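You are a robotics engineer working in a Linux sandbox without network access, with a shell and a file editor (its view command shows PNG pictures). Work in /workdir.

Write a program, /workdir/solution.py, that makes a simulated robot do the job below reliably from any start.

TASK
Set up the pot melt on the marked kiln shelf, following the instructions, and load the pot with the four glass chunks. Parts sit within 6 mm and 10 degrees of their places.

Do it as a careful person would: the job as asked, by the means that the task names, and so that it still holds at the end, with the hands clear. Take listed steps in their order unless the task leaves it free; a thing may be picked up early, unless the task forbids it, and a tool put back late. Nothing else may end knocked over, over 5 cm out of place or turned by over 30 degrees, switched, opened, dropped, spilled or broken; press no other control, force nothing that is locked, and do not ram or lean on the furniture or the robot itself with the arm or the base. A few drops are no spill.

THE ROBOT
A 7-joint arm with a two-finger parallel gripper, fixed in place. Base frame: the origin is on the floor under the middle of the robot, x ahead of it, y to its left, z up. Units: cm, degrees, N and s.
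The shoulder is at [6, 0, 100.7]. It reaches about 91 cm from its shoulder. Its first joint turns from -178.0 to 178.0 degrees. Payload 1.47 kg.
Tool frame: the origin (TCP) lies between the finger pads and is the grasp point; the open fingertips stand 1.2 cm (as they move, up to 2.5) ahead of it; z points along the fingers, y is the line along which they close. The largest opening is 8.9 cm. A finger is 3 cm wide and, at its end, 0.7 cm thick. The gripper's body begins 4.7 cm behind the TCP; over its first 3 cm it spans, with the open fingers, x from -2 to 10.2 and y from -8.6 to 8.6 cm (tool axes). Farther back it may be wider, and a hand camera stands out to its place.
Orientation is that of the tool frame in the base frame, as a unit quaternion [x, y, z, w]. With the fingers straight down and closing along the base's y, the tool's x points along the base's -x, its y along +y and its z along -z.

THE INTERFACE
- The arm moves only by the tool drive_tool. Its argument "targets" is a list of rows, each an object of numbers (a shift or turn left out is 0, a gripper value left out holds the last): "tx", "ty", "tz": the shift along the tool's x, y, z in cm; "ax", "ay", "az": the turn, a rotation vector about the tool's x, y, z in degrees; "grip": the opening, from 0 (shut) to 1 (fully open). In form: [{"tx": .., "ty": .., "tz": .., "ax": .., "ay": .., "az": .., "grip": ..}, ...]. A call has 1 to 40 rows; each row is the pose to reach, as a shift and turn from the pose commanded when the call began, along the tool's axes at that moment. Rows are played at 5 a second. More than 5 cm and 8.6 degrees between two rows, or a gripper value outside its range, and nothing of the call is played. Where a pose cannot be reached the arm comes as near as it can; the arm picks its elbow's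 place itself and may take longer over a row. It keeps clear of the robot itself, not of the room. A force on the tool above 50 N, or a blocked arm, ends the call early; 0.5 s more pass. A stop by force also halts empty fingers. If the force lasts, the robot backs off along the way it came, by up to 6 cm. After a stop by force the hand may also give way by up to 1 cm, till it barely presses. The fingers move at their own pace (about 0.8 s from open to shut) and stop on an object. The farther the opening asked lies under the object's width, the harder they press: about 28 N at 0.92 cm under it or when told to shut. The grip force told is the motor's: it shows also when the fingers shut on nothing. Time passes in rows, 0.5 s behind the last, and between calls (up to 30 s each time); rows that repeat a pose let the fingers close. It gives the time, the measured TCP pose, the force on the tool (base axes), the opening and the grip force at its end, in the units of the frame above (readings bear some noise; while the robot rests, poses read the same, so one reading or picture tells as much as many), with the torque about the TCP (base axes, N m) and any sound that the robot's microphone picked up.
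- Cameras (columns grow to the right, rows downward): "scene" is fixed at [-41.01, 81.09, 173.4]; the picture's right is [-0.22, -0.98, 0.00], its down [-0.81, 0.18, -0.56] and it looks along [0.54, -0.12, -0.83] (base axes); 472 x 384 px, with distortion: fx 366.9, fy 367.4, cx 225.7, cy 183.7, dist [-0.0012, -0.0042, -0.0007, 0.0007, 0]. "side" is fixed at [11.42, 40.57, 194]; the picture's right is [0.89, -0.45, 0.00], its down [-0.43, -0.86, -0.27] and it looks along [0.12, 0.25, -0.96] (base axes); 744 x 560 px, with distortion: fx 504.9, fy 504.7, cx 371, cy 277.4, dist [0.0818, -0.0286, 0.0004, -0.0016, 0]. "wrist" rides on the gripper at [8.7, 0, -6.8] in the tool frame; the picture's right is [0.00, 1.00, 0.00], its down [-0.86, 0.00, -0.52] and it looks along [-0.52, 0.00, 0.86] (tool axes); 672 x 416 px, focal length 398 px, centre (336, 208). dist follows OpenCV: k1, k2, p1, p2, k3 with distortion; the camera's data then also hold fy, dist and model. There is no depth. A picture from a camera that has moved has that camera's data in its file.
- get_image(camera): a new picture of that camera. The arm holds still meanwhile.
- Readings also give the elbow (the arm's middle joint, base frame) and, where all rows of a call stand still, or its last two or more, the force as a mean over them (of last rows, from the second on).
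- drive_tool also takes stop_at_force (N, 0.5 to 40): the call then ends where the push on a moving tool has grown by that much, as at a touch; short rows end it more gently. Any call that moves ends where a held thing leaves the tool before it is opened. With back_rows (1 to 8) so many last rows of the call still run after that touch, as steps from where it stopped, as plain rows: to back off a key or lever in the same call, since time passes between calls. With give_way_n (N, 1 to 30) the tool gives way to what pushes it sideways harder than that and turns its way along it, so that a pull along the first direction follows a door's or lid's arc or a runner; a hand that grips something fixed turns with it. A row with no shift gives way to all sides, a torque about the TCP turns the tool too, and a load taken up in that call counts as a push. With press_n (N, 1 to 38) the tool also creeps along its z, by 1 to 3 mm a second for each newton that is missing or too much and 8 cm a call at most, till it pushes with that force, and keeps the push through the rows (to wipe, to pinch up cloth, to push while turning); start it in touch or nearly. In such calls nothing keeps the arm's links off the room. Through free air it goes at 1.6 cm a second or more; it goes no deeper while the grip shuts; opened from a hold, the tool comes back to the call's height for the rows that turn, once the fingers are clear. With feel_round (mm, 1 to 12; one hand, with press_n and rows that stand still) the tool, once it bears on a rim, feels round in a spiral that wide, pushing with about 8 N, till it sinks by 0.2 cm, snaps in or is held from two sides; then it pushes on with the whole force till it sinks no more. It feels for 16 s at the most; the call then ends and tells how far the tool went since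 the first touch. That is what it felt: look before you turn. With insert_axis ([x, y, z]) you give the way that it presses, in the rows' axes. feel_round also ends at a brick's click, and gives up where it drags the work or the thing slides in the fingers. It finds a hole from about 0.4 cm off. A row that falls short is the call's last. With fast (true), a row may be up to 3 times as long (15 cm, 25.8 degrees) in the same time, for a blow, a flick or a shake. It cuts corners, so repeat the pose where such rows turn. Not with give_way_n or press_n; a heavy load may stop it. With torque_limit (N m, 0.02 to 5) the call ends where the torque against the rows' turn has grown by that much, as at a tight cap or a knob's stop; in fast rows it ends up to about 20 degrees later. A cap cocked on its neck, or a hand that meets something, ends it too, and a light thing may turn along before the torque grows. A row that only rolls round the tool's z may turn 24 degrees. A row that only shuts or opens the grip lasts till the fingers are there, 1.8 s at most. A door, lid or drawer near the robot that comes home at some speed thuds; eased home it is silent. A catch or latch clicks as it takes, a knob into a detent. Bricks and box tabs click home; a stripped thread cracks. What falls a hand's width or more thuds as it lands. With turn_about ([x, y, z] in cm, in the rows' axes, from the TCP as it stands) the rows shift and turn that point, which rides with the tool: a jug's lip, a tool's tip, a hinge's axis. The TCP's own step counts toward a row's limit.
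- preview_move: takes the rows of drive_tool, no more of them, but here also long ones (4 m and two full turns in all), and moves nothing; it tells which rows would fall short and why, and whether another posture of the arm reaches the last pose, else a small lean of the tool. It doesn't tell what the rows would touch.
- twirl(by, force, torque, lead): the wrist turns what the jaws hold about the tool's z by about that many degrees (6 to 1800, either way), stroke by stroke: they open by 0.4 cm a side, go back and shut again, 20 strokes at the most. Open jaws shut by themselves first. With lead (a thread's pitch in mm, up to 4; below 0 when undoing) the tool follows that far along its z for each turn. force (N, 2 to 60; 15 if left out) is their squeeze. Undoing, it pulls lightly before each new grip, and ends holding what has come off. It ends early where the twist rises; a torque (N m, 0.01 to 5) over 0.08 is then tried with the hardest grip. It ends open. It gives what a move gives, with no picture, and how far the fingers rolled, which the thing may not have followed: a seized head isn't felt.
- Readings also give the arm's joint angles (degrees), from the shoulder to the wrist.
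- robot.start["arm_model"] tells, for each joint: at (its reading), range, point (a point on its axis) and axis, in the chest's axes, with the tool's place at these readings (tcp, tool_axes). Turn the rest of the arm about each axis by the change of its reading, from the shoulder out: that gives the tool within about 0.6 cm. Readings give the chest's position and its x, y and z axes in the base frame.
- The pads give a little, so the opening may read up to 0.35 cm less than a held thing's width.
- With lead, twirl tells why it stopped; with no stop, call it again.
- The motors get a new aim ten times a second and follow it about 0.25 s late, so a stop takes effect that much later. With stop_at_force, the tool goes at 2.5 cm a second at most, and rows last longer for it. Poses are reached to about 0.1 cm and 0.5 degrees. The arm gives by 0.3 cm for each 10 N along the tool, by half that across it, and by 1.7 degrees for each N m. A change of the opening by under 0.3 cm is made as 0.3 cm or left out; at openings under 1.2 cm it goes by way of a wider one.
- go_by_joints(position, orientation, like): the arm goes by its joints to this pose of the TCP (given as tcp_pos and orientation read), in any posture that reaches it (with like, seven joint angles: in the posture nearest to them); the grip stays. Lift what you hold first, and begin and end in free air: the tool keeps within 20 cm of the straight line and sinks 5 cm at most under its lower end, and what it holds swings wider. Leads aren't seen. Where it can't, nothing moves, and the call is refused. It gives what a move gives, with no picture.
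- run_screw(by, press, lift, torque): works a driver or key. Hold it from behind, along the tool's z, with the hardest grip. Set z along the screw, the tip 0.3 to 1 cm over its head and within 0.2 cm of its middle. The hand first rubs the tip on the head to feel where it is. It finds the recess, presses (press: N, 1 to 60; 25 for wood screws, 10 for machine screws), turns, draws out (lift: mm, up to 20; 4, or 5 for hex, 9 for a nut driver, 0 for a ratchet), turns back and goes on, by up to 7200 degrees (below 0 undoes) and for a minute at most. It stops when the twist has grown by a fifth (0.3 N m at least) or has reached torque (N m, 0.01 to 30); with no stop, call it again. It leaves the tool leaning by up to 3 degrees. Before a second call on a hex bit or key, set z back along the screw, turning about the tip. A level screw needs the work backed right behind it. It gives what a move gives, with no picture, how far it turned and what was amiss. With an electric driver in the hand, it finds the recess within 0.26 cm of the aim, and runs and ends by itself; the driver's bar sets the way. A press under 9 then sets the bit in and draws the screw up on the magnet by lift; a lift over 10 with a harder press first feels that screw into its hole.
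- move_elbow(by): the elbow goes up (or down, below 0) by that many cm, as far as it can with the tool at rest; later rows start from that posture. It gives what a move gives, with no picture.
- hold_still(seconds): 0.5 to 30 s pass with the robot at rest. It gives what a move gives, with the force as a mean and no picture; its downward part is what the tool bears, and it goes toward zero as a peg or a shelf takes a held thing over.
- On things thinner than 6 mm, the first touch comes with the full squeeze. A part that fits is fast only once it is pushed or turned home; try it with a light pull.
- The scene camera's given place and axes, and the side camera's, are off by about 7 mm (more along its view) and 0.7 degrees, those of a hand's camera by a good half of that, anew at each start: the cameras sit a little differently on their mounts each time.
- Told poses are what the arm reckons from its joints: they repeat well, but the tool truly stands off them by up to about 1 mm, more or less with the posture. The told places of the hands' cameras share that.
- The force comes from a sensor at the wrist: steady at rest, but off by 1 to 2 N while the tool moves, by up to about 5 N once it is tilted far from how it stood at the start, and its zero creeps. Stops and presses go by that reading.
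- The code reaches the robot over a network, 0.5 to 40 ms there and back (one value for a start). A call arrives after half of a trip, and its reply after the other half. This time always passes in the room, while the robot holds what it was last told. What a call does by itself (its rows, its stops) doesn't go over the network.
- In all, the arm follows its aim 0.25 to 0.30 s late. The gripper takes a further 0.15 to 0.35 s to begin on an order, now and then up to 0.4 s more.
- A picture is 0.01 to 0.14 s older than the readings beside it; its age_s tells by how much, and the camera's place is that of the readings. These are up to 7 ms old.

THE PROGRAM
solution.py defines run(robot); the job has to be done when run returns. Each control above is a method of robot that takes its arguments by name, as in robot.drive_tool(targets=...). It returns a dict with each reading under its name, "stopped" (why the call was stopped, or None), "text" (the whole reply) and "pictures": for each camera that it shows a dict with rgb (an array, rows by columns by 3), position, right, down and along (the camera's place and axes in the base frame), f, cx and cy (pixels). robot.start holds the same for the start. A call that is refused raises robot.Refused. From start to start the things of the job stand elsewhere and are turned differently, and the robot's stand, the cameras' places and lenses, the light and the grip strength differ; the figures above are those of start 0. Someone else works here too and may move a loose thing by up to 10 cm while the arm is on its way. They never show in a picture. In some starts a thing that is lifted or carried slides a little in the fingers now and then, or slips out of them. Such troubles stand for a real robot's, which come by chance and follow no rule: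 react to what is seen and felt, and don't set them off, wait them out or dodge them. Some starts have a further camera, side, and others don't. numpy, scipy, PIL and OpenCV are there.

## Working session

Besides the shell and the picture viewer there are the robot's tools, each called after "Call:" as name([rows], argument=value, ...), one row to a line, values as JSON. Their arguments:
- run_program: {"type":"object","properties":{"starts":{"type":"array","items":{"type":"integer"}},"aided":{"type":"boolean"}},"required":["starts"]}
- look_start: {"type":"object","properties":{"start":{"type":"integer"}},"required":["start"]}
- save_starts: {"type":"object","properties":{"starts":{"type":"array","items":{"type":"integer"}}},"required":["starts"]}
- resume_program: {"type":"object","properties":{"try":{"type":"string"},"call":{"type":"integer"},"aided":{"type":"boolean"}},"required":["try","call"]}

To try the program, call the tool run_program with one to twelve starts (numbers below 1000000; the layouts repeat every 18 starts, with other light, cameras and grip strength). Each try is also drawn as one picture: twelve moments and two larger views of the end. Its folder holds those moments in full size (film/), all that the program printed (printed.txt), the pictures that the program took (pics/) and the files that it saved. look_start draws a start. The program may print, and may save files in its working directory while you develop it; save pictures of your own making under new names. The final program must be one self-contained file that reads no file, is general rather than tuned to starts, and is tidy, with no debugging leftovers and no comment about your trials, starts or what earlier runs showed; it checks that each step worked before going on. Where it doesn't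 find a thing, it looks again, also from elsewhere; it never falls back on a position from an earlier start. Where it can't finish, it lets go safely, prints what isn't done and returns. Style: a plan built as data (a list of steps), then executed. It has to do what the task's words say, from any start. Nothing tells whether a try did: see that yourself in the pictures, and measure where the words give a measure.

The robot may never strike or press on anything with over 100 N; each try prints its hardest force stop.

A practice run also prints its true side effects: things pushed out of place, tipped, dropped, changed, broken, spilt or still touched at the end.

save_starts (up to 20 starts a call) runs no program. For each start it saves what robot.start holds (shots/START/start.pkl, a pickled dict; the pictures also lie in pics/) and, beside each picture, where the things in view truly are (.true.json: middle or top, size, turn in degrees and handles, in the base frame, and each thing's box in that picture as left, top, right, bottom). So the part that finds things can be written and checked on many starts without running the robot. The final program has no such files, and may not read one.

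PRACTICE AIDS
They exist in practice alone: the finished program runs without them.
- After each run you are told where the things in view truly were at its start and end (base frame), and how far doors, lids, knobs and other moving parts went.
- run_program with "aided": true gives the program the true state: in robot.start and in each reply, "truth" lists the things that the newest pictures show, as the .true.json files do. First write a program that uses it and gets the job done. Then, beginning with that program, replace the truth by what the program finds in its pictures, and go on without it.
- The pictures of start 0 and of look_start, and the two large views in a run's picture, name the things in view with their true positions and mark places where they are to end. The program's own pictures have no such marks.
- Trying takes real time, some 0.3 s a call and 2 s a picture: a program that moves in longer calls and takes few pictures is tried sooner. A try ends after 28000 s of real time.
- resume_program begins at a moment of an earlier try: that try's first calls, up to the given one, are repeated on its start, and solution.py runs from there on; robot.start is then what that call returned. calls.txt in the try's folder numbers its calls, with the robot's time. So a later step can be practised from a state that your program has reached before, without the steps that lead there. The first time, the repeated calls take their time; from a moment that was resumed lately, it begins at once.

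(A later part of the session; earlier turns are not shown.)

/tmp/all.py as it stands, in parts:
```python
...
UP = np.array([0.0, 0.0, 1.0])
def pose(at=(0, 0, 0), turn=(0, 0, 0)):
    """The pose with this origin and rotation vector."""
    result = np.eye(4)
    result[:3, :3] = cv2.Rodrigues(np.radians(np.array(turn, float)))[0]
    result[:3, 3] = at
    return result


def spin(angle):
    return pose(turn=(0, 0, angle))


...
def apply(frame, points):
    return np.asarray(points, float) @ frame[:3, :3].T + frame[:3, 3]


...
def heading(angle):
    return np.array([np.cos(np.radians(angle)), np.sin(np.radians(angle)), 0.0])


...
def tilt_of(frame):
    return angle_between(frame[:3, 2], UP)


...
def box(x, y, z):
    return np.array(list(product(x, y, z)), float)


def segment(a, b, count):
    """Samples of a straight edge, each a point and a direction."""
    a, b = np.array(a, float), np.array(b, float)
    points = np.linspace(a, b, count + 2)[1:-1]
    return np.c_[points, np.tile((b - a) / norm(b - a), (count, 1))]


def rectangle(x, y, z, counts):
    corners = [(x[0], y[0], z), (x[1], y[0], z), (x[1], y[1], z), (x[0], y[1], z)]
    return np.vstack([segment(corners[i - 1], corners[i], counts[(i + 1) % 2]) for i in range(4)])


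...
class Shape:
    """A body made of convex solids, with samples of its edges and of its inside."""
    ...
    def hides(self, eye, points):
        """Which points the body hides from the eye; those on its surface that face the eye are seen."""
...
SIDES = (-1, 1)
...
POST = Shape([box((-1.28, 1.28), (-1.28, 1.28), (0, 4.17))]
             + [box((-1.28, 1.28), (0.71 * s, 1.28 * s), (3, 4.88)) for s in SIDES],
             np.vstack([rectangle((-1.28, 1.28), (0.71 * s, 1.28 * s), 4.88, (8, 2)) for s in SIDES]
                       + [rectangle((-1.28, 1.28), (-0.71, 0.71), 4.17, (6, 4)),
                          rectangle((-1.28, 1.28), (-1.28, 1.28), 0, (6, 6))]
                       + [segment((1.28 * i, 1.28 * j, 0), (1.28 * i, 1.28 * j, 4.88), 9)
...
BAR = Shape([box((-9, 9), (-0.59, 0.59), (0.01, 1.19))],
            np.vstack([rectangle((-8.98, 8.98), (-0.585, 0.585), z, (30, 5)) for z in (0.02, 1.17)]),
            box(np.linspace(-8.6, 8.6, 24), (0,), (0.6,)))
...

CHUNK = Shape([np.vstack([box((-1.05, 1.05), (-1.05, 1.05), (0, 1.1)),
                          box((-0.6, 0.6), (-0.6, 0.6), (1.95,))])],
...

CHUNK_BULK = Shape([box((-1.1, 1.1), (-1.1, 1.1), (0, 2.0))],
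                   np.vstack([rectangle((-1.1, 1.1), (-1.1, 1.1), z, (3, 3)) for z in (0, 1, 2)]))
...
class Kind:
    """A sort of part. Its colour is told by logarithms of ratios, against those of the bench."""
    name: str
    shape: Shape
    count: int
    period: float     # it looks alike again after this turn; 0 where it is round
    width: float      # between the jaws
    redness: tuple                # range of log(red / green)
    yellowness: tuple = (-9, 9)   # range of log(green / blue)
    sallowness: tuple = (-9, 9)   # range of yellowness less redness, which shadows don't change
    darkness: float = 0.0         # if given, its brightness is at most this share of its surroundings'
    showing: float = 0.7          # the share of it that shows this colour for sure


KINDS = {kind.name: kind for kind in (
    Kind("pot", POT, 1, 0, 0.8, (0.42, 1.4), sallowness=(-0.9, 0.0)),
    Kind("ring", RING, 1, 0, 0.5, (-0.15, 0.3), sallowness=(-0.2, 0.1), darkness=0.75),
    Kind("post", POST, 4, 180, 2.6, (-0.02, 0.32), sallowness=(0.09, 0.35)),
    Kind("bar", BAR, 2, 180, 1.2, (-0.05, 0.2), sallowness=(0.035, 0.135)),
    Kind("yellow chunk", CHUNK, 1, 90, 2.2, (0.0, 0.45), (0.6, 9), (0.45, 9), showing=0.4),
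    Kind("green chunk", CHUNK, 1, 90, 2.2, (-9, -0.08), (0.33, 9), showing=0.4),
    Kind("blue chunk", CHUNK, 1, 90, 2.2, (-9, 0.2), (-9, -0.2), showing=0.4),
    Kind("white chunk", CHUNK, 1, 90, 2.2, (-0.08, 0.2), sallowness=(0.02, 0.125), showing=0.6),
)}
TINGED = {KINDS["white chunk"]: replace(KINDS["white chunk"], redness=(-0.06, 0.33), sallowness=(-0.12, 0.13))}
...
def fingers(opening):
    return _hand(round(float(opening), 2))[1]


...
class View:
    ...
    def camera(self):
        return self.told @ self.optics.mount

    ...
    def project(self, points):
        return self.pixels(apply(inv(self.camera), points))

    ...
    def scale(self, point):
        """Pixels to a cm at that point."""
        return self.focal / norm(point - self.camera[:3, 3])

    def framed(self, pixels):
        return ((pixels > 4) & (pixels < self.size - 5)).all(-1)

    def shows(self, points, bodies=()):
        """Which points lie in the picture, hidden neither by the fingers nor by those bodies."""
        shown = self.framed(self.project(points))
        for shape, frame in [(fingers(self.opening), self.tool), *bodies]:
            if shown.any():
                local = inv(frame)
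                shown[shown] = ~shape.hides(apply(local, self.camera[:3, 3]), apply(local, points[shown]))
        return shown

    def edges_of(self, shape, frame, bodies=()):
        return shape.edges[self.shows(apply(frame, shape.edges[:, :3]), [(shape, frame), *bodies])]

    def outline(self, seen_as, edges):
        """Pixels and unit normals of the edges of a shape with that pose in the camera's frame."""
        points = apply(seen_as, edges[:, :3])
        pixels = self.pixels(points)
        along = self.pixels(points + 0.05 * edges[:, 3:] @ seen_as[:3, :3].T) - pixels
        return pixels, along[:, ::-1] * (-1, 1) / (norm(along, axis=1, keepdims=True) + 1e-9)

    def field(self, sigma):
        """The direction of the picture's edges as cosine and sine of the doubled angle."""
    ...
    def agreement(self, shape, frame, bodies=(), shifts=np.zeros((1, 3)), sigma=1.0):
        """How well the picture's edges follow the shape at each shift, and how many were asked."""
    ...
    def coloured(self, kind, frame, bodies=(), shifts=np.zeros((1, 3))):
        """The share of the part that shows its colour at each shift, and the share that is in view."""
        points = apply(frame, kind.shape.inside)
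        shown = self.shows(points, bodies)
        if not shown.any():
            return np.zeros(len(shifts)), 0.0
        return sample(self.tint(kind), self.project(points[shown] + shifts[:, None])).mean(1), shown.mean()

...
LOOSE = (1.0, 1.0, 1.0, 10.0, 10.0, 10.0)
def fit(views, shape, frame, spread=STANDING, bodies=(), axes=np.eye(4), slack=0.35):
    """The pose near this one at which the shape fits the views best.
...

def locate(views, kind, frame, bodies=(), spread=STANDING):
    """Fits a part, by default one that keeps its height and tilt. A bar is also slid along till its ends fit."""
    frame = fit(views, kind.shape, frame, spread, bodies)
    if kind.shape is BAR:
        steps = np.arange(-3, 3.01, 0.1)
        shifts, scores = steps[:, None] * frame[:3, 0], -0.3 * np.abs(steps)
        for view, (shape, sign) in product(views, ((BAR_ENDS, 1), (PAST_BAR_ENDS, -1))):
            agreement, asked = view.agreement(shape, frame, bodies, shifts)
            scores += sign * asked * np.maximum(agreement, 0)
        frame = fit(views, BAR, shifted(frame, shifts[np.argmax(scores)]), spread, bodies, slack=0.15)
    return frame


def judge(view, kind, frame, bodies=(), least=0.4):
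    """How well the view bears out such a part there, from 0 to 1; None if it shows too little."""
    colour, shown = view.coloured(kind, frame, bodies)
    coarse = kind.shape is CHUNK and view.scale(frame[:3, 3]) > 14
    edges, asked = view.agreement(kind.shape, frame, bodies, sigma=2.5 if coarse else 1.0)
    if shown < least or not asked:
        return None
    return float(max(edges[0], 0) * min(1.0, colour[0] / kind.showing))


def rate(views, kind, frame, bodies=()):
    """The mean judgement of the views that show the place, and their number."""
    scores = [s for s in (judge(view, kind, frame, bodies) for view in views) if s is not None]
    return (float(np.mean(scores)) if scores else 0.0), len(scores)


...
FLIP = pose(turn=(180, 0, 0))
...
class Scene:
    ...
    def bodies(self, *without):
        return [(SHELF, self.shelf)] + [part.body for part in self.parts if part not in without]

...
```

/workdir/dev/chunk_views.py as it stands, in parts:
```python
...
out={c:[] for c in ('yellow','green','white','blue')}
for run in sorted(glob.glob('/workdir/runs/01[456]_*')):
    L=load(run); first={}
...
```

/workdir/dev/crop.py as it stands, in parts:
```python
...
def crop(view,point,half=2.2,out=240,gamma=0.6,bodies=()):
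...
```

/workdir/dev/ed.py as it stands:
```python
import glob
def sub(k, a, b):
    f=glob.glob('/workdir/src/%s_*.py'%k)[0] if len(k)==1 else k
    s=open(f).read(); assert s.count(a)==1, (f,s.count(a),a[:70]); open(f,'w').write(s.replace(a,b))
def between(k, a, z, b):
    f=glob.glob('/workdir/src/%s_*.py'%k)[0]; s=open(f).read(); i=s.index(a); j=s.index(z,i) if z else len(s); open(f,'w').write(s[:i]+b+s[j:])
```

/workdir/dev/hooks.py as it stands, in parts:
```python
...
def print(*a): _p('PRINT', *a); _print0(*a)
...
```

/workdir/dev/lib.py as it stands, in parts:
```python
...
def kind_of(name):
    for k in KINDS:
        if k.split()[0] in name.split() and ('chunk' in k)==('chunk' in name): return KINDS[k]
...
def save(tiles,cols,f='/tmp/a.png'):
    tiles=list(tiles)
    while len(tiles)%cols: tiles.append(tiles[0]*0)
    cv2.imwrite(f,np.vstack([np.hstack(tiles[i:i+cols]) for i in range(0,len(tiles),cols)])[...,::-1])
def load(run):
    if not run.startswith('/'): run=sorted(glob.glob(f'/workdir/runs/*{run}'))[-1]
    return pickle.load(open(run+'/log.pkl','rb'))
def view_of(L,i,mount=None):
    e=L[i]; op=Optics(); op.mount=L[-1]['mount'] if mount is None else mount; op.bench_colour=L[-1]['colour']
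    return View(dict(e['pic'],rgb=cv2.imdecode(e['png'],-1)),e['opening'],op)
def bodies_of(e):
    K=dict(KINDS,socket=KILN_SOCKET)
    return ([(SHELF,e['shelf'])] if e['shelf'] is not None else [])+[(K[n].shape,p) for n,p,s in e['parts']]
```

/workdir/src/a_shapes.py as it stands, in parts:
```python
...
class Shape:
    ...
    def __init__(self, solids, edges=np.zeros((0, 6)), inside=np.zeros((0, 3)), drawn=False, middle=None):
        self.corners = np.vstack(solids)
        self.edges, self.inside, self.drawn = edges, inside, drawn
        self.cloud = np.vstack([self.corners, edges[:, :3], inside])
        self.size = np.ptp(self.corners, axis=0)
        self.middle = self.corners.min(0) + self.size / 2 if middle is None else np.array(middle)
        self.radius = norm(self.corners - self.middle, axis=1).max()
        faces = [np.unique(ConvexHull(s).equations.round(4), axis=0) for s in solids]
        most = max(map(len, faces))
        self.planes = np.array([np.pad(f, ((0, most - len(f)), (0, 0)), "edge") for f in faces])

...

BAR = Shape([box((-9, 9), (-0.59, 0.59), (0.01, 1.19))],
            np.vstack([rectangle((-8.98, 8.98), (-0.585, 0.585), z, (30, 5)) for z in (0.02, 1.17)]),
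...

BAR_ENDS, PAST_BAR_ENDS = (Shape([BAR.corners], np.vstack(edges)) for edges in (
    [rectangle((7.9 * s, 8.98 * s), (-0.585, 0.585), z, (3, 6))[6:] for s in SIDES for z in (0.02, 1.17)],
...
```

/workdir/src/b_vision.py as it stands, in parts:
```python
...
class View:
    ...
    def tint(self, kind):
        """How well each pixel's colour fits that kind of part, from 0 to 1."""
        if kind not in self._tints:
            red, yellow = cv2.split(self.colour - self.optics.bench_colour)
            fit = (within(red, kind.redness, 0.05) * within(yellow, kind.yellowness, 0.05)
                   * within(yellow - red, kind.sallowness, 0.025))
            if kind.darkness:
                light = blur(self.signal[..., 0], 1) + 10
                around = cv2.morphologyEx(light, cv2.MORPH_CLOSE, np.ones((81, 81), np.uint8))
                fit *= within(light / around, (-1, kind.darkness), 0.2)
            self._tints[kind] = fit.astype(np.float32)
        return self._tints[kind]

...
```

View /tmp/a.png

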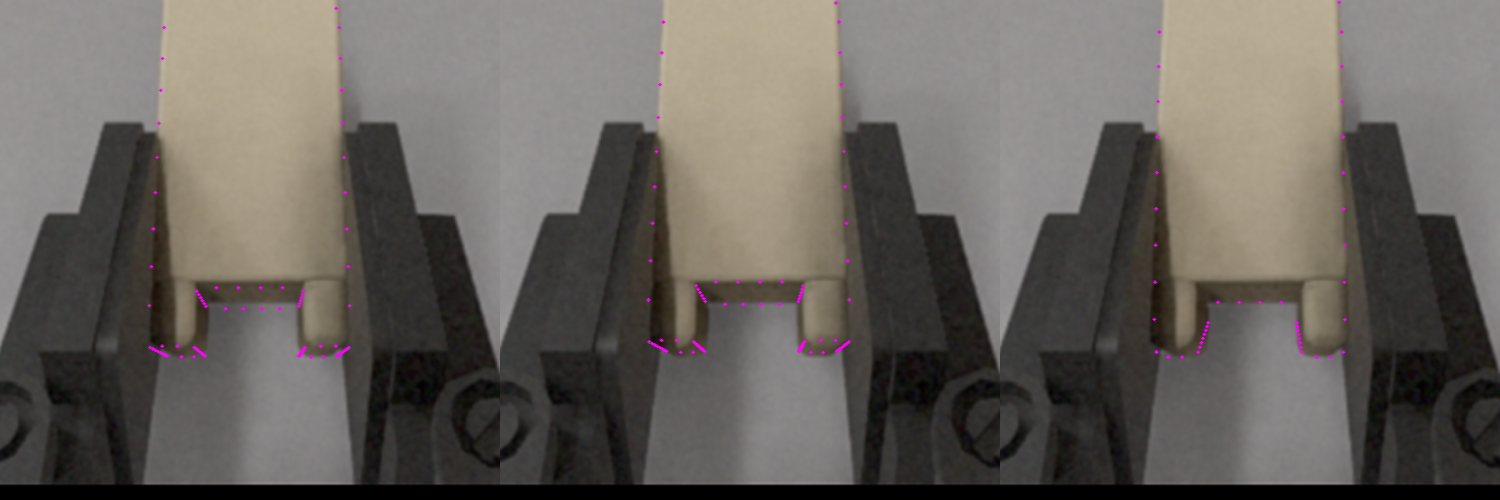

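```bash
cd /workdir && cp -r src /tmp/src_v16 && cat dev/t_find.py && cd dev && python3 - <<'E'
from ed import *
between('a','CHUNK = Shape([np.vstack','CHUNK_BULK','''SQUARE = np.array([(1.0, 1, 0), (-1, 1, 0), (-1, -1, 0), (1, -1, 0)])


def chunk_corners(shoulders, top):
    """A glass chunk has a square foot, a wider shoulder with corners at these heights, and a skewed top."""
    return np.array([0.95 * SQUARE, 1.1 * SQUARE + np.outer(shoulders, UP), top])


def chunk_shape(tiers):
    edges = [segment(tier[i - 1], tier[i], 5) for tier in tiers for i in range(4)]
    edges += [segment(low[i], high[i], 2) for low, high in zip(tiers, tiers[1:]) for i in range(4)]
    return Shape([np.vstack(tiers)], np.vstack(edges), box((-0.7, 0, 0.7), (-0.7, 0, 0.7), (0.5, 1.2)))


def chunk_outlines(shoulders, top):
    """Such a chunk on each face that it can rest on, in each quarter turn."""
    foot, shoulder, top = tiers = chunk_corners(shoulders, top)
    faces = [(foot, 0), (top[::-1], 0)] + [((top[i - 1], top[i], shoulder[i], shoulder[i - 1]), i) for i in range(4)]
    outlines = []
    for (face, side), angle in product(faces, range(0, 360, 90)):
        z = np.cross(face[2] - face[0], face[3] - face[1])
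        y = np.cross(z, heading(90 * side + 90))
        axes = np.array([np.cross(y, z), y, z])
        turned = apply(spin(angle), tiers @ (axes.T / norm(axes, axis=1)))
        low, high = turned.min((0, 1)), turned.max((0, 1))
        outlines.append(chunk_shape(turned - (low + high) / 2 + (high - low) / 2 * UP))
    return tuple(outlines)


# All chunks are handled as this one block; their own outlines serve to recognise them.
CHUNK = chunk_shape(chunk_corners([0.95] * 4, 0.73 * SQUARE + 1.9 * UP))
YELLOW, GREEN, BLUE, WHITE = (chunk_outlines(*corners) for corners in (
    ((1.1, 0.86, 0.85, 1.3), [(0.58, 0.89, 1.88), (-0.65, 0.95, 1.86), (-0.58, -0.72, 1.95), (0.82, -0.9, 1.89)]),
    ((0.83, 0.89, 1.0, 1.04), [(0.63, 0.73, 1.95), (-0.67, 0.92, 2.07), (-0.82, -0.53, 1.96), (0.87, -0.53, 1.89)]),
    ((0.85, 0.94, 0.85, 1.2), [(0.67, 0.77, 1.94), (-0.55, 0.7, 1.82), (-0.68, -0.75, 1.7), (0.68, -0.77, 2.03)]),
    ((0.63, 1.0, 1.1, 0.77), [(0.65, 0.7, 1.76), (-0.85, 0.87, 1.75), (-0.56, -0.67, 1.92), (0.73, -0.95, 1.87)])))

''')
sub('a','''    showing: float = 0.7          # the share of it that shows this colour for sure
''','''    showing: float = 0.7          # the share of it that shows this colour for sure
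    outlines: tuple = ()          # the shapes that it may show, where its own shape is only a rough one
''')
sub('a','(0.45, 9), showing=0.4)','(0.45, 9), showing=0.4, outlines=YELLOW)')
sub('a','(0.33, 9), showing=0.4)','(0.33, 9), showing=0.4, outlines=GREEN)')
sub('a','(-9, -0.2), showing=0.4)','(-9, -0.2), showing=0.4, outlines=BLUE)')
sub('a','showing=0.6)','showing=0.6, outlines=WHITE)')
between('b','    def shows(self','    def outline(self','''    def shows(self, points, bodies=()):
        """Which points lie in the picture, hidden neither by the fingers nor by those bodies."""
        shown, eye = self.framed(self.project(points)), self.camera[:3, 3]
        rays = (points - eye) / norm(points - eye, axis=1, keepdims=True)
        for shape, frame in [(fingers(self.opening), self.tool), *bodies]:
            middle = apply(frame, shape.middle) - eye
            near = shown & (middle @ middle - (rays @ middle) ** 2 < shape.radius ** 2)
            if near.any():
                local = inv(frame)
                shown[near] = ~shape.hides(apply(local, eye), apply(local, points[near]))
        return shown

    def edges_of(self, shape, frame, bodies=()):
        """The shape's edge samples that are in sight, but for those seen nearly end on."""
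        points = apply(frame, shape.edges[:, :3])
        rays = points - self.camera[:3, 3]
        end_on = np.abs((rays * (shape.edges[:, 3:] @ frame[:3, :3].T)).sum(1)) > 0.96 * norm(rays, axis=1)
        return shape.edges[self.shows(points, [(shape, frame), *bodies]) & ~end_on]

''')
sub('b','''def locate(views, kind, frame''','''def likeliest(views, kind, frame, bodies):
    """The shape, of those that such a part may show, that the views bear out best."""
    views = [view for view in views if view.framed(view.project(frame[:3, 3]))]
    if not views or not kind.outlines:
        return kind.shape
    return max(kind.outlines, key=lambda shape: sum(
        view.agreement(shape, frame, bodies, sigma=view.scale(frame[:3, 3]) // 14 + 1)[0][0] for view in views))


def locate(views, kind, frame''')
sub('b','''    frame = fit(views, kind.shape, frame, spread, bodies)
    if kind.shape is BAR:''','''    frame = fit(views, kind.shape, frame, spread, bodies)
    if kind.outlines:
        frame = fit(views, likeliest(views, kind, frame, bodies), frame, spread, bodies, slack=0.2)
    if kind.shape is BAR:''')
between('b','    colour, shown = view.coloured(kind, frame, bodies)\n    coarse','def rate(','''    colour, shown = view.coloured(kind, frame, bodies)
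    if shown < least:
        return None
    coarse = kind.shape is CHUNK and view.scale(frame[:3, 3]) > 14
    edges, asked = view.agreement(likeliest([view], kind, frame, bodies), frame, bodies, sigma=2.0 if coarse else 1.0)
    return float(max(edges[0], 0) * min(1.0, colour[0] / kind.showing)) if asked else None


''')
E
cat > t_scores.py <<'E'
# scores of true parts (after locate from the true pose) in all logged pictures
import sys,glob,time,pickle,collections
srcdir=sys.argv[1]
exec(open('/workdir/dev/lib.py').read().replace('/workdir/src/',srcdir+'/'))
out=collections.defaultdict(list); t0=time.time(); low=[]
for run in sorted(glob.glob('/workdir/runs/01[456]_*'))[::int(sys.argv[2])]:
    L=load(run)
    for i,e in enumerate(L):
        if i<6 or e['held'] or i%2: continue
        v=view_of(L,i); B=bodies_of(e); K=dict(KINDS)
        for (n,p,s),b in zip(e['parts'],B[1:]):
            if n=='socket': continue
            k=K[n]; mid=apply(p,k.shape.middle)
            T=[t for t in e['truth'] if 'centre' in t and kind_of(t['name']) is k and norm(mid-t['centre'])<0.8]
            if not T or not v.framed(v.project(apply(p,k.shape.corners))).all(): continue
            O=[x for x in B if x is not b]; f=locate([v],k,p,O)
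            sc=judge(v,TINGED.get(k,k) if s else k,f,O)
            if sc is None: continue
            d=norm(v.camera[:3,3]-mid); key=(n,'near' if d<22 else 'far','placed' if s else 'loose')
            out[key].append((sc,norm((apply(f,k.shape.middle)-T[0]['centre'])[:2])))
            if sc<0.42 and not s: low.append((run[-11:],i,n,round(sc,2),round(d)))
for k in sorted(out):
    a=np.array(out[k]); print('%-34s n%4d'%(' '.join(k),len(a)),np.percentile(a[:,0],[0,2,10,50]).round(2),'err',np.percentile(a[:,1],[50,95]).round(2))
print(low[:30],time.time()-t0)
E
(python3 t_scores.py /tmp/src_v16 1 > /tmp/s_old.txt 2>&1 & python3 t_scores.py /workdir/src 1 > /tmp/s_new.txt 2>&1; wait); paste <(cut -c1-90 /tmp/s_old.txt | head -n -1) <(cut -c40-100 /tmp/s_new.txt| head -n -1) | column -t -s$'\t'; tail -qn1 /tmp/s_old.txt /tmp/s_new.txt
```

```text
from lib import *
for i in [0,1,2,3,5]:
    d=pickle.load(open(f'/workdir/runs/005_start{i}/data.pkl','rb'))
    op=Optics(); V=[View(e['pic'],e['state']['opening'],op) for e in d['log']]
    t0=time.time(); sh=find_shelf(V[1],np.arange(60,78,2.5)); t1=time.time()
    print(i,'shelf',sh[:3,3],bearing(sh[:,0]).round(2),'%.1fs'%(t1-t0),np.array(find_shelf.scores))
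    sh=calibrate([V[3],V[4],V[5],V[7],V[8]],sh,op); learn_bench_colour(V[:8],sh,op)
    print('  ',sh[:3,3],bearing(sh[:,0]).round(2),op.mount[:3,3],turn_of(op.mount),op.bench_colour,'%.1fs'%(time.time()-t1))
    z=sh[2,3]
    for kind in KINDS.values():
        t0=time.time(); T=[t for t in d['T'] if kind_of(t['name']) is kind]; res=[]
        for v in V[:3]:
            m=likely_middles(v,kind,z+kind.shape.middle[2])
            for f in (sweep(v,kind,m,turns_of(kind),keep=3*kind.count+2) if len(m) else []):
                f=fit([v],kind.shape,f); f=fit(V[:3],kind.shape,f); res.append((*rate(V[:3],kind,f),f))
        res.sort(key=lambda r:-r[0]); out=[]; ch=[]
        for s,n,f in res:
            if any(clashes((kind.shape,f),(kind.shape,g)) for g in ch): continue
            ch.append(f); t=min(T,key=lambda t:norm(f[:2,3]-t['centre'][:2]))
            out.append('%.2f/%d e%.2f a%.0f'%(s,n,norm(f[:2,3]-t['centre'][:2]),wrap(bearing(f[:,0])-t['yaw'],kind.period or 1e-3)))
        print('   %-13s %.1fs '%(kind.name,time.time()-t0),' | '.join(out[:kind.count+2]))
[('/014_start7', 78, 'green chunk', 0.15, 26), ('/014_start8', 70, 'yellow chunk', 0.38, 37), ('/014_start8', 82, 'green chunk', 0.31, 26), ('/014_start8', 96, 'white chunk', 0.0, 26), ('/014_start9', 14, 'yellow chunk', 0.35, 46), ('/014_start9', 78, 'yellow chunk', 0.38, 25), ('015_start11', 96, 'green chunk', 0.36, 13), ('015_start11', 112, 'white chunk', 0.0, 26), ('015_start12', 116, 'white chunk', 0.24, 26), ('015_start12', 122, 'blue chunk', 0.41, 26), ('015_start13', 88, 'green chunk', 0.24, 26), ('015_start13', 94, 'white chunk', 0.04, 26), ('015_start14', 96, 'white chunk', 0.11, 26), ('015_start14', 102, 'blue chunk', 0.35, 26), ('015_start15', 86, 'green chunk', 0.13, 25), ('015_start15', 92, 'white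 chunk', 0.0, 25), ('015_start15', 98, 'blue chunk', 0.23, 25), ('/016_start0', 66, 'white chunk', 0.36, 55), ('/016_start0', 84, 'white chunk', 0.0, 26), ('/016_start0', 88, 'white chunk', 0.22, 30), ('/016_start0', 90, 'white chunk', 0.01, 30), ('/016_start1', 82, 'green chunk', 0.19, 26), ('/016_start1', 102, 'white chunk', 0.37, 12), ('/016_start1', 118, 'white chunk', 0.35, 12), ('016_start17', 76, 'green chunk', 0.36, 12), ('016_start17', 82, 'white chunk', 0.42, 21), ('016_start17', 86, 'green chunk', 0.2, 26), ('016_start17', 102, 'blue chunk', 0.41, 12), ('/016_start2', 84, 'white chunk', 0.0, 26), ('/016_start4', 84, 'white chunk', 0.24, 27)] 57.146825551986694
[('/014_start8', 76, 'yellow chunk', 0.42, 26), ('/014_start8', 96, 'white chunk', 0.0, 26), ('/014_start9', 14, 'yellow chunk', 0.3, 46), ('015_start11', 112, 'white chunk', 0.0, 26), ('015_start12', 116, 'white chunk', 0.04, 26), ('015_start13', 70, 'yellow chunk', 0.32, 41), ('015_start13', 94, 'white chunk', 0.12, 26), ('015_start14', 96, 'white chunk', 0.0, 26), ('015_start15', 92, 'white chunk', 0.01, 25), ('/016_start0', 66, 'white chunk', 0.42, 55), ('/016_start0', 84, 'white chunk', 0.0, 26), ('/016_start0', 88, 'white chunk', 0.14, 30), ('/016_start0', 90, 'white chunk', 0.01, 30), ('/016_start1', 102, 'white chunk', 0.37, 12), ('/016_start1', 118, 'white chunk', 0.32, 12), ('016_start17', 86, 'green chunk', 0.25, 26), ('/016_start2', 84, 'white chunk', 0.0, 26), ('/016_start4', 84, 'white chunk', 0.0, 27), ('/016_start6', 96, 'white chunk', 0.0, 26)] 82.6041214466095bash: column: command not found
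```

```bash
cd /workdir/dev && paste <(cut -c1-90 /tmp/s_old.txt | head -n -1) <(cut -c35-100 /tmp/s_new.txt| head -n -1); python3 - <<'E'
from crop import *
tiles=[]
for run,i,n in (('016_start1',102,'white'),('016_start1',118,'white'),('016_start1',85,'white'),('016_start17',76,'green'),('016_start0',87,'white'),('016_start6',83,'green'),('016_start17',86,'green'),('014_start9',14,'yellow')):
    L=load(run); v=view_of(L,i); k=KINDS[n+' chunk']; e=L[i]; t=[t for t in e['truth'] if kind_of(t['name']) is k][0]
    B=bodies_of(e); O=[b for b in B if not (b[0] is CHUNK and norm(apply(b[1],(0,0,1))-t['centre'])<1.5)]
    f=pose(np.array(t['centre'])-(0,0,.98)-(0,0,68.5-e['shelf'][2,3]),(0,0,t['yaw'])); k=TINGED.get(k,k) if t['centre'][2]>72 else k
    f=locate([v],k,f,O); sh=likeliest([v],k,f,O)
    print(run,i,n,judge(v,k,f,O),v.coloured(k,f,O),v.agreement(sh,f,O,sigma=2.0),k.outlines.index(sh))
    tiles.append(crop(v,t['centre'],half=4,out=400,bodies=[(sh,f)]))
save(tiles,4)
E
```

```text
bar far loose                      n  77 [0.62 0.7  0.8  0.88] err [0.08 0.18]	 n  77 [0.62 0.7  0.8  0.88] err [0.08 0.18]
bar far placed                     n 123 [0.49 0.64 0.68 0.75] err [0.08 0.18]	 n 123 [0.49 0.64 0.68 0.75] err [0.08 0.18]
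bar near loose                     n   6 [0.87 0.87 0.89 0.92] err [0.08 0.19]	 n   6 [0.87 0.87 0.89 0.92] err [0.08 0.19]
bar near placed                    n   9 [0.54 0.56 0.66 0.8 ] err [0.1  0.16]	 n   9 [0.54 0.56 0.66 0.8 ] err [0.1  0.16]
blue chunk far loose               n 149 [0.23 0.4  0.63 0.76] err [0.12 0.39]	 n 148 [0.47 0.59 0.72 0.82] err [0.09 0.28]
blue chunk far placed              n  22 [0.28 0.3  0.37 0.52] err [0.23 0.4 ]	 n  22 [0.3  0.34 0.45 0.66] err [0.18 0.39]
blue chunk near loose              n  35 [0.41 0.46 0.56 0.67] err [0.16 0.32]	 n  35 [0.65 0.67 0.7  0.8 ] err [0.08 0.22]
green chunk far loose              n 110 [0.13 0.19 0.62 0.79] err [0.11 0.39]	 n 110 [0.25 0.5  0.72 0.82] err [0.11 0.36]
green chunk far placed             n  64 [0.22 0.34 0.48 0.64] err [0.14 0.33]	 n  64 [0.45 0.49 0.65 0.77] err [0.09 0.41]
green chunk near loose             n  31 [0.36 0.36 0.6  0.75] err [0.17 0.31]	 n  31 [0.61 0.62 0.74 0.85] err [0.09 0.18]
post far loose                     n 233 [0.47 0.62 0.68 0.78] err [0.1  0.18]	 n 233 [0.64 0.72 0.77 0.82] err [0.1  0.18]
post far placed                    n 572 [0.31 0.52 0.6  0.71] err [0.08 0.19]	 n 572 [0.36 0.58 0.66 0.76] err [0.08 0.18]
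post near loose                    n 133 [0.45 0.68 0.75 0.82] err [0.08 0.18]	 n 133 [0.68 0.7  0.76 0.82] err [0.08 0.17]
post near placed                   n  29 [0.69 0.71 0.74 0.81] err [0.08 0.22]	 n  29 [0.69 0.7  0.74 0.84] err [0.08 0.22]
pot far loose                      n  37 [0.76 0.79 0.86 0.89] err [0.09 0.18]	 n  37 [0.76 0.79 0.86 0.89] err [0.09 0.18]
pot far placed                     n 100 [0.66 0.66 0.7  0.76] err [0.07 0.15]	 n 100 [0.66 0.68 0.71 0.77] err [0.07 0.15]
pot near loose                     n  17 [0.73 0.73 0.75 0.79] err [0.07 0.15]	 n  17 [0.73 0.73 0.75 0.79] err [0.07 0.15]
ring far loose                     n  32 [0.76 0.79 0.83 0.9 ] err [0.1  0.24]	 n  32 [0.76 0.79 0.83 0.9 ] err [0.1  0.24]
ring far placed                    n  77 [0.55 0.58 0.66 0.8 ] err [0.08 0.22]	 n  77 [0.55 0.58 0.66 0.8 ] err [0.08 0.22]
ring near loose                    n  18 [0.72 0.72 0.74 0.83] err [0.07 0.19]	 n  18 [0.72 0.72 0.74 0.83] err [0.07 0.19]
ring near placed                   n  15 [0.59 0.6  0.64 0.78] err [0.07 0.2 ]	 n  15 [0.59 0.6  0.64 0.78] err [0.07 0.2 ]
white chunk far loose              n 115 [0.   0.   0.29 0.62] err [0.13 0.36]	 n 115 [0.   0.   0.25 0.69] err [0.1  0.31]
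white chunk far placed             n  47 [0.33 0.33 0.42 0.65] err [0.17 0.37]	 n  47 [0.32 0.35 0.62 0.79] err [0.09 0.26]
white chunk near loose             n  32 [0.35 0.36 0.45 0.55] err [0.13 0.27]	 n  32 [0.32 0.35 0.66 0.75] err [0.07 0.28]
yellow chunk far loose             n 102 [0.35 0.38 0.58 0.76] err [0.15 0.32]	 n 102 [0.3  0.42 0.68 0.82] err [0.1  0.34]
yellow chunk far placed            n  87 [0.17 0.44 0.56 0.68] err [0.11 0.3 ]	 n  87 [0.24 0.52 0.72 0.8 ] err [0.09 0.27]
yellow chunk near loose            n  20 [0.5  0.54 0.67 0.74] err [0.1  0.21]	 n  20 [0.74 0.76 0.8  0.88] err [0.07 0.24]
016_start1 102 white 0.6280998246033554 (array([0.969], dtype=float32), np.float64(1.0)) (array([0.628]), 53) 1
016_start1 118 white 0.7045869734718432 (array([0.922], dtype=float32), np.float64(1.0)) (array([0.705]), 53) 1
016_start1 85 white 0.6495697762044993 (array([0.969], dtype=float32), np.float64(1.0)) (array([0.65]), 50) 1
016_start17 76 green 0.6128470736315101 (array([1.], dtype=float32), np.float64(1.0)) (array([0.613]), 50) 1
016_start0 87 white 0.7683686350478071 (array([0.959], dtype=float32), np.float64(1.0)) (array([0.681]), 44) 6
016_start6 83 green 0.7794881625328343 (array([0.535], dtype=float32), np.float64(1.0)) (array([0.779]), 40) 5
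016_start17 86 green 0.641873263007237 (array([0.368], dtype=float32), np.float64(1.0)) (array([0.699]), 40) 7
014_start9 14 yellow 0.299379879274411 (array([0.168], dtype=float32), np.float64(1.0)) (array([0.598]), 42) 6
```

View /tmp/a.png

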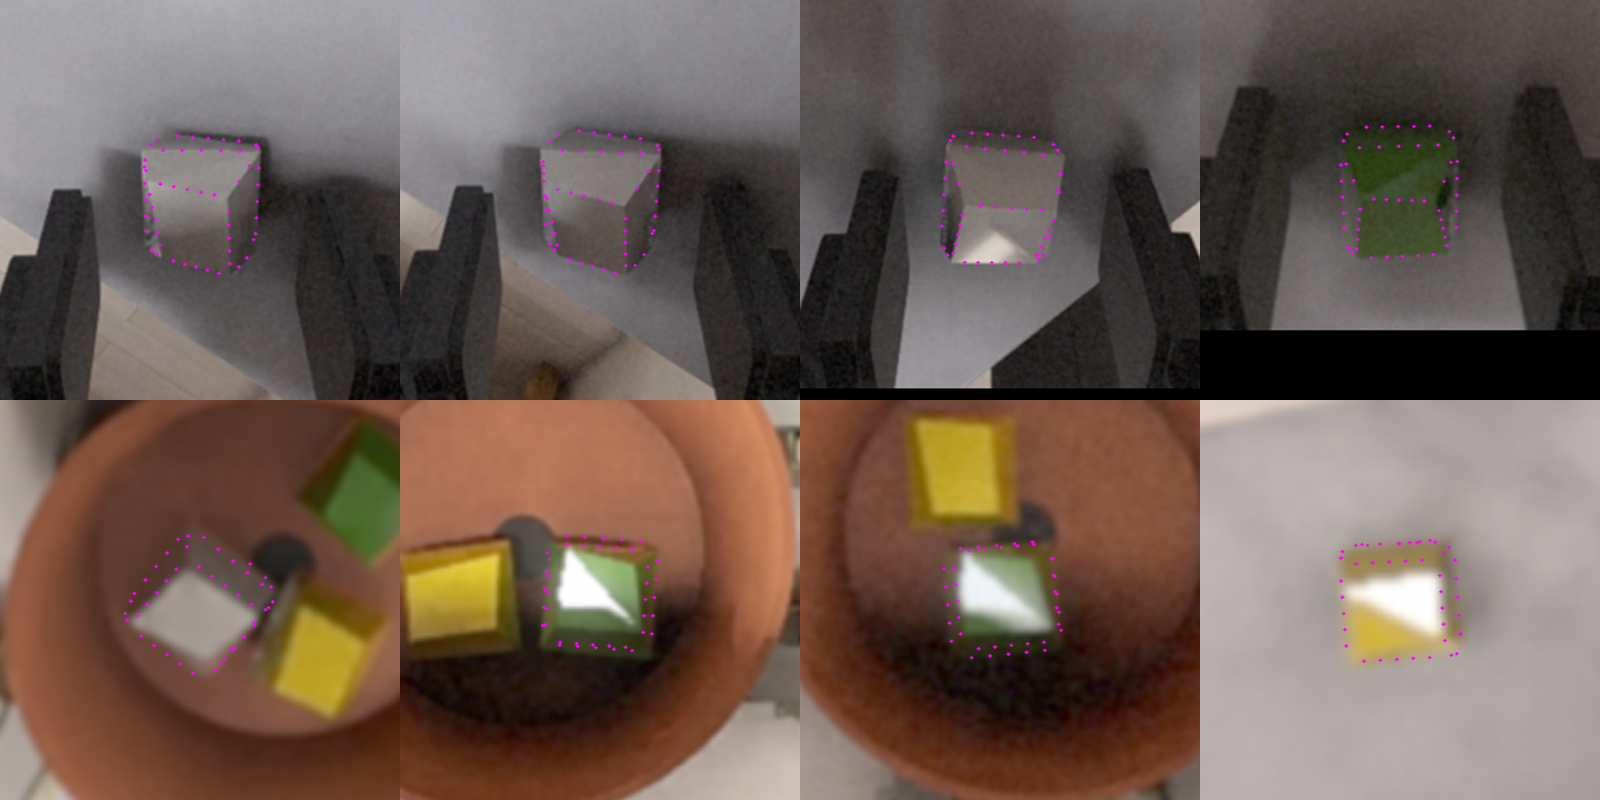

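```bash
cd /workdir/dev && python3 - <<'E'
from ed import *
sub('a','''BAR = Shape([box((-9, 9)''','''NOTCH = Shape(POST.solids, np.vstack(
    [rectangle((-1.28, 1.28), (-1.28, 1.28), 4.17, (10, 10))]
    + [rectangle((-1.28, 1.28), (-0.71, 0.71), 4.88, (6, 0))]
    + [segment((1.28 * i, 0.71 * j, 4.17), (1.28 * i, 0.71 * j, 4.88), 4) for i, j in product(SIDES, SIDES)]))

BAR = Shape([box((-9, 9)''')
sub('a','''        self.corners = np.vstack(solids)
''','''        self.solids, self.corners = solids, np.vstack(solids)
''')
sub('a','''Shape([BAR.corners], np.vstack(edges))''','''Shape(BAR.solids, np.vstack(edges))''')
sub('b','''            if kind.darkness:
''','''            if kind.outlines and kind.showing < 0.5:
                fit = cv2.morphologyEx(fit, cv2.MORPH_CLOSE, cv2.getStructuringElement(cv2.MORPH_ELLIPSE, (21, 21)))
            if kind.darkness:
''')
E
cat > t_notch.py <<'E'
from crop import *
import re
K=KINDS['post']; about=pose(POST.middle)
for run in sorted(glob.glob('/workdir/runs/*')):
    try: tr=open(run+'/trace.txt').read()
    except: continue
    ms=list(re.finditer(r'FIND_AGAIN post .*-> \(([-\d.]+) ([-\d.]+) .* (tilt\d+) pic (\d+)',tr))
    if not ms: continue
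    L=load(run)
    for m in ms:
        i=int(m[4]); V=[view_of(L,j) for j in (i-2,i-1,i)]; B=bodies_of(L[min(i+1,len(L)-1)])
        b=min([b for b in B if b[0] is POST],key=lambda b:norm(b[1][:2,3]-(float(m[1]),float(m[2])))); O=[x for x in B if x is not b]
        out=[]
        for turn in [spin(a) @ flip for a in (0, 90) for flip in (np.eye(4), FLIP)]:
            f=locate(V,K,b[1]@about@turn@inv(about),O,LOOSE)
            ev=sum(s[0]*n for s,n in (v.agreement(NOTCH,f,O) for v in V))
            out.append('t%3.0f %.2f %5.1f'%(tilt_of(f),rate(V,K,f,O)[0],ev))
        print(run[-11:],i,m[3],' | '.join(out))
E
python3 t_notch.py
```

```text
015_start10 36 tilt0 t  0 0.82  90.1 | t179 0.77  48.7 | t  1 0.37  32.0 | t179 0.78  48.1
015_start12 34 tilt90 t 92 0.88  51.1 | t 89 0.85  34.5 | t 91 0.80  -1.5 | t 88 0.71   1.1
015_start12 45 tilt90 t 91 0.87  48.1 | t 88 0.87  43.2 | t 91 0.79  10.6 | t 87 0.70   1.1
015_start12 56 tilt0 t  0 0.82  82.9 | t180 0.77  51.6 | t  1 0.33  18.7 | t179 0.77  48.5
015_start13 41 tilt0 t  2 0.87 103.5 | t179 0.79  39.2 | t  2 0.32  57.5 | t178 0.76  44.3
015_start15 25 tilt0 t  0 0.83 101.0 | t179 0.72  41.1 | t  1 0.29  42.1 | t179 0.72  41.0
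/016_start5 41 tilt82 t 97 0.85  34.3 | t 89 0.87  59.5 | t 96 0.70 -12.1 | t 84 0.77   2.5
/016_start5 52 tilt180 t179 0.87  47.7 | t  1 0.57  53.5 | t180 0.86  39.9 | t  1 0.60  67.2
/016_start5 63 tilt90 t 91 0.79  41.0 | t 89 0.74  45.6 | t 90 0.67  -1.4 | t 89 0.81  53.1
/016_start5 74 tilt90 t 89 0.79  49.5 | t 92 0.65  -8.2 | t 88 0.71  43.0 | t 92 0.74  37.5
```

```bash
cd /workdir/dev && python3 - <<'E'
from ed import *
between('a','NOTCH = Shape','BAR = Shape([box((-9, 9)','''SEAM = Shape(POST.solids, rectangle((-1.28, 1.28), (-1.28, 1.28), 4.17, (10, 10)))  # a faint line round the notched end

''')
s=open('t_notch.py').read().replace('NOTCH','SEAM').replace("        print(run[-11:]","        tiles+=[crop(v,apply(f,POST.middle),half=3.6,out=200) for v in V] if m[3]!='tilt0' else []\n        print(run[-11:]").replace("K=KINDS","tiles=[];K=KINDS")+"save(tiles,9)\n"
open('t_notch.py','w').write(s)
E
python3 t_notch.py
```

```text
015_start10 36 tilt0 t  0 0.82  48.2 | t179 0.77  47.2 | t  1 0.37  52.2 | t179 0.78  48.1
015_start12 34 tilt90 t 92 0.88  15.1 | t 89 0.85   6.6 | t 91 0.80  15.6 | t 88 0.71   4.5
015_start12 45 tilt90 t 91 0.87  20.1 | t 88 0.87   8.4 | t 91 0.79  25.9 | t 87 0.70   8.8
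015_start12 56 tilt0 t  0 0.82  42.8 | t180 0.77  48.3 | t  1 0.33  47.8 | t179 0.77  48.5
015_start13 41 tilt0 t  2 0.87  58.3 | t179 0.79  39.2 | t  2 0.32  57.4 | t178 0.76  36.5
015_start15 25 tilt0 t  0 0.83  53.5 | t179 0.72  38.0 | t  1 0.29  57.0 | t179 0.72  39.0
/016_start5 41 tilt82 t 97 0.85   4.1 | t 89 0.87  18.7 | t 96 0.70  -2.9 | t 84 0.77  11.1
/016_start5 52 tilt180 t179 0.87  47.7 | t  1 0.57  57.0 | t180 0.86  39.9 | t  1 0.60  58.6
/016_start5 63 tilt90 t 91 0.79   5.1 | t 89 0.74  23.9 | t 90 0.67   8.3 | t 89 0.81  24.4
/016_start5 74 tilt90 t 89 0.79  23.5 | t 92 0.65   1.3 | t 88 0.71  22.2 | t 92 0.74  -0.4
```

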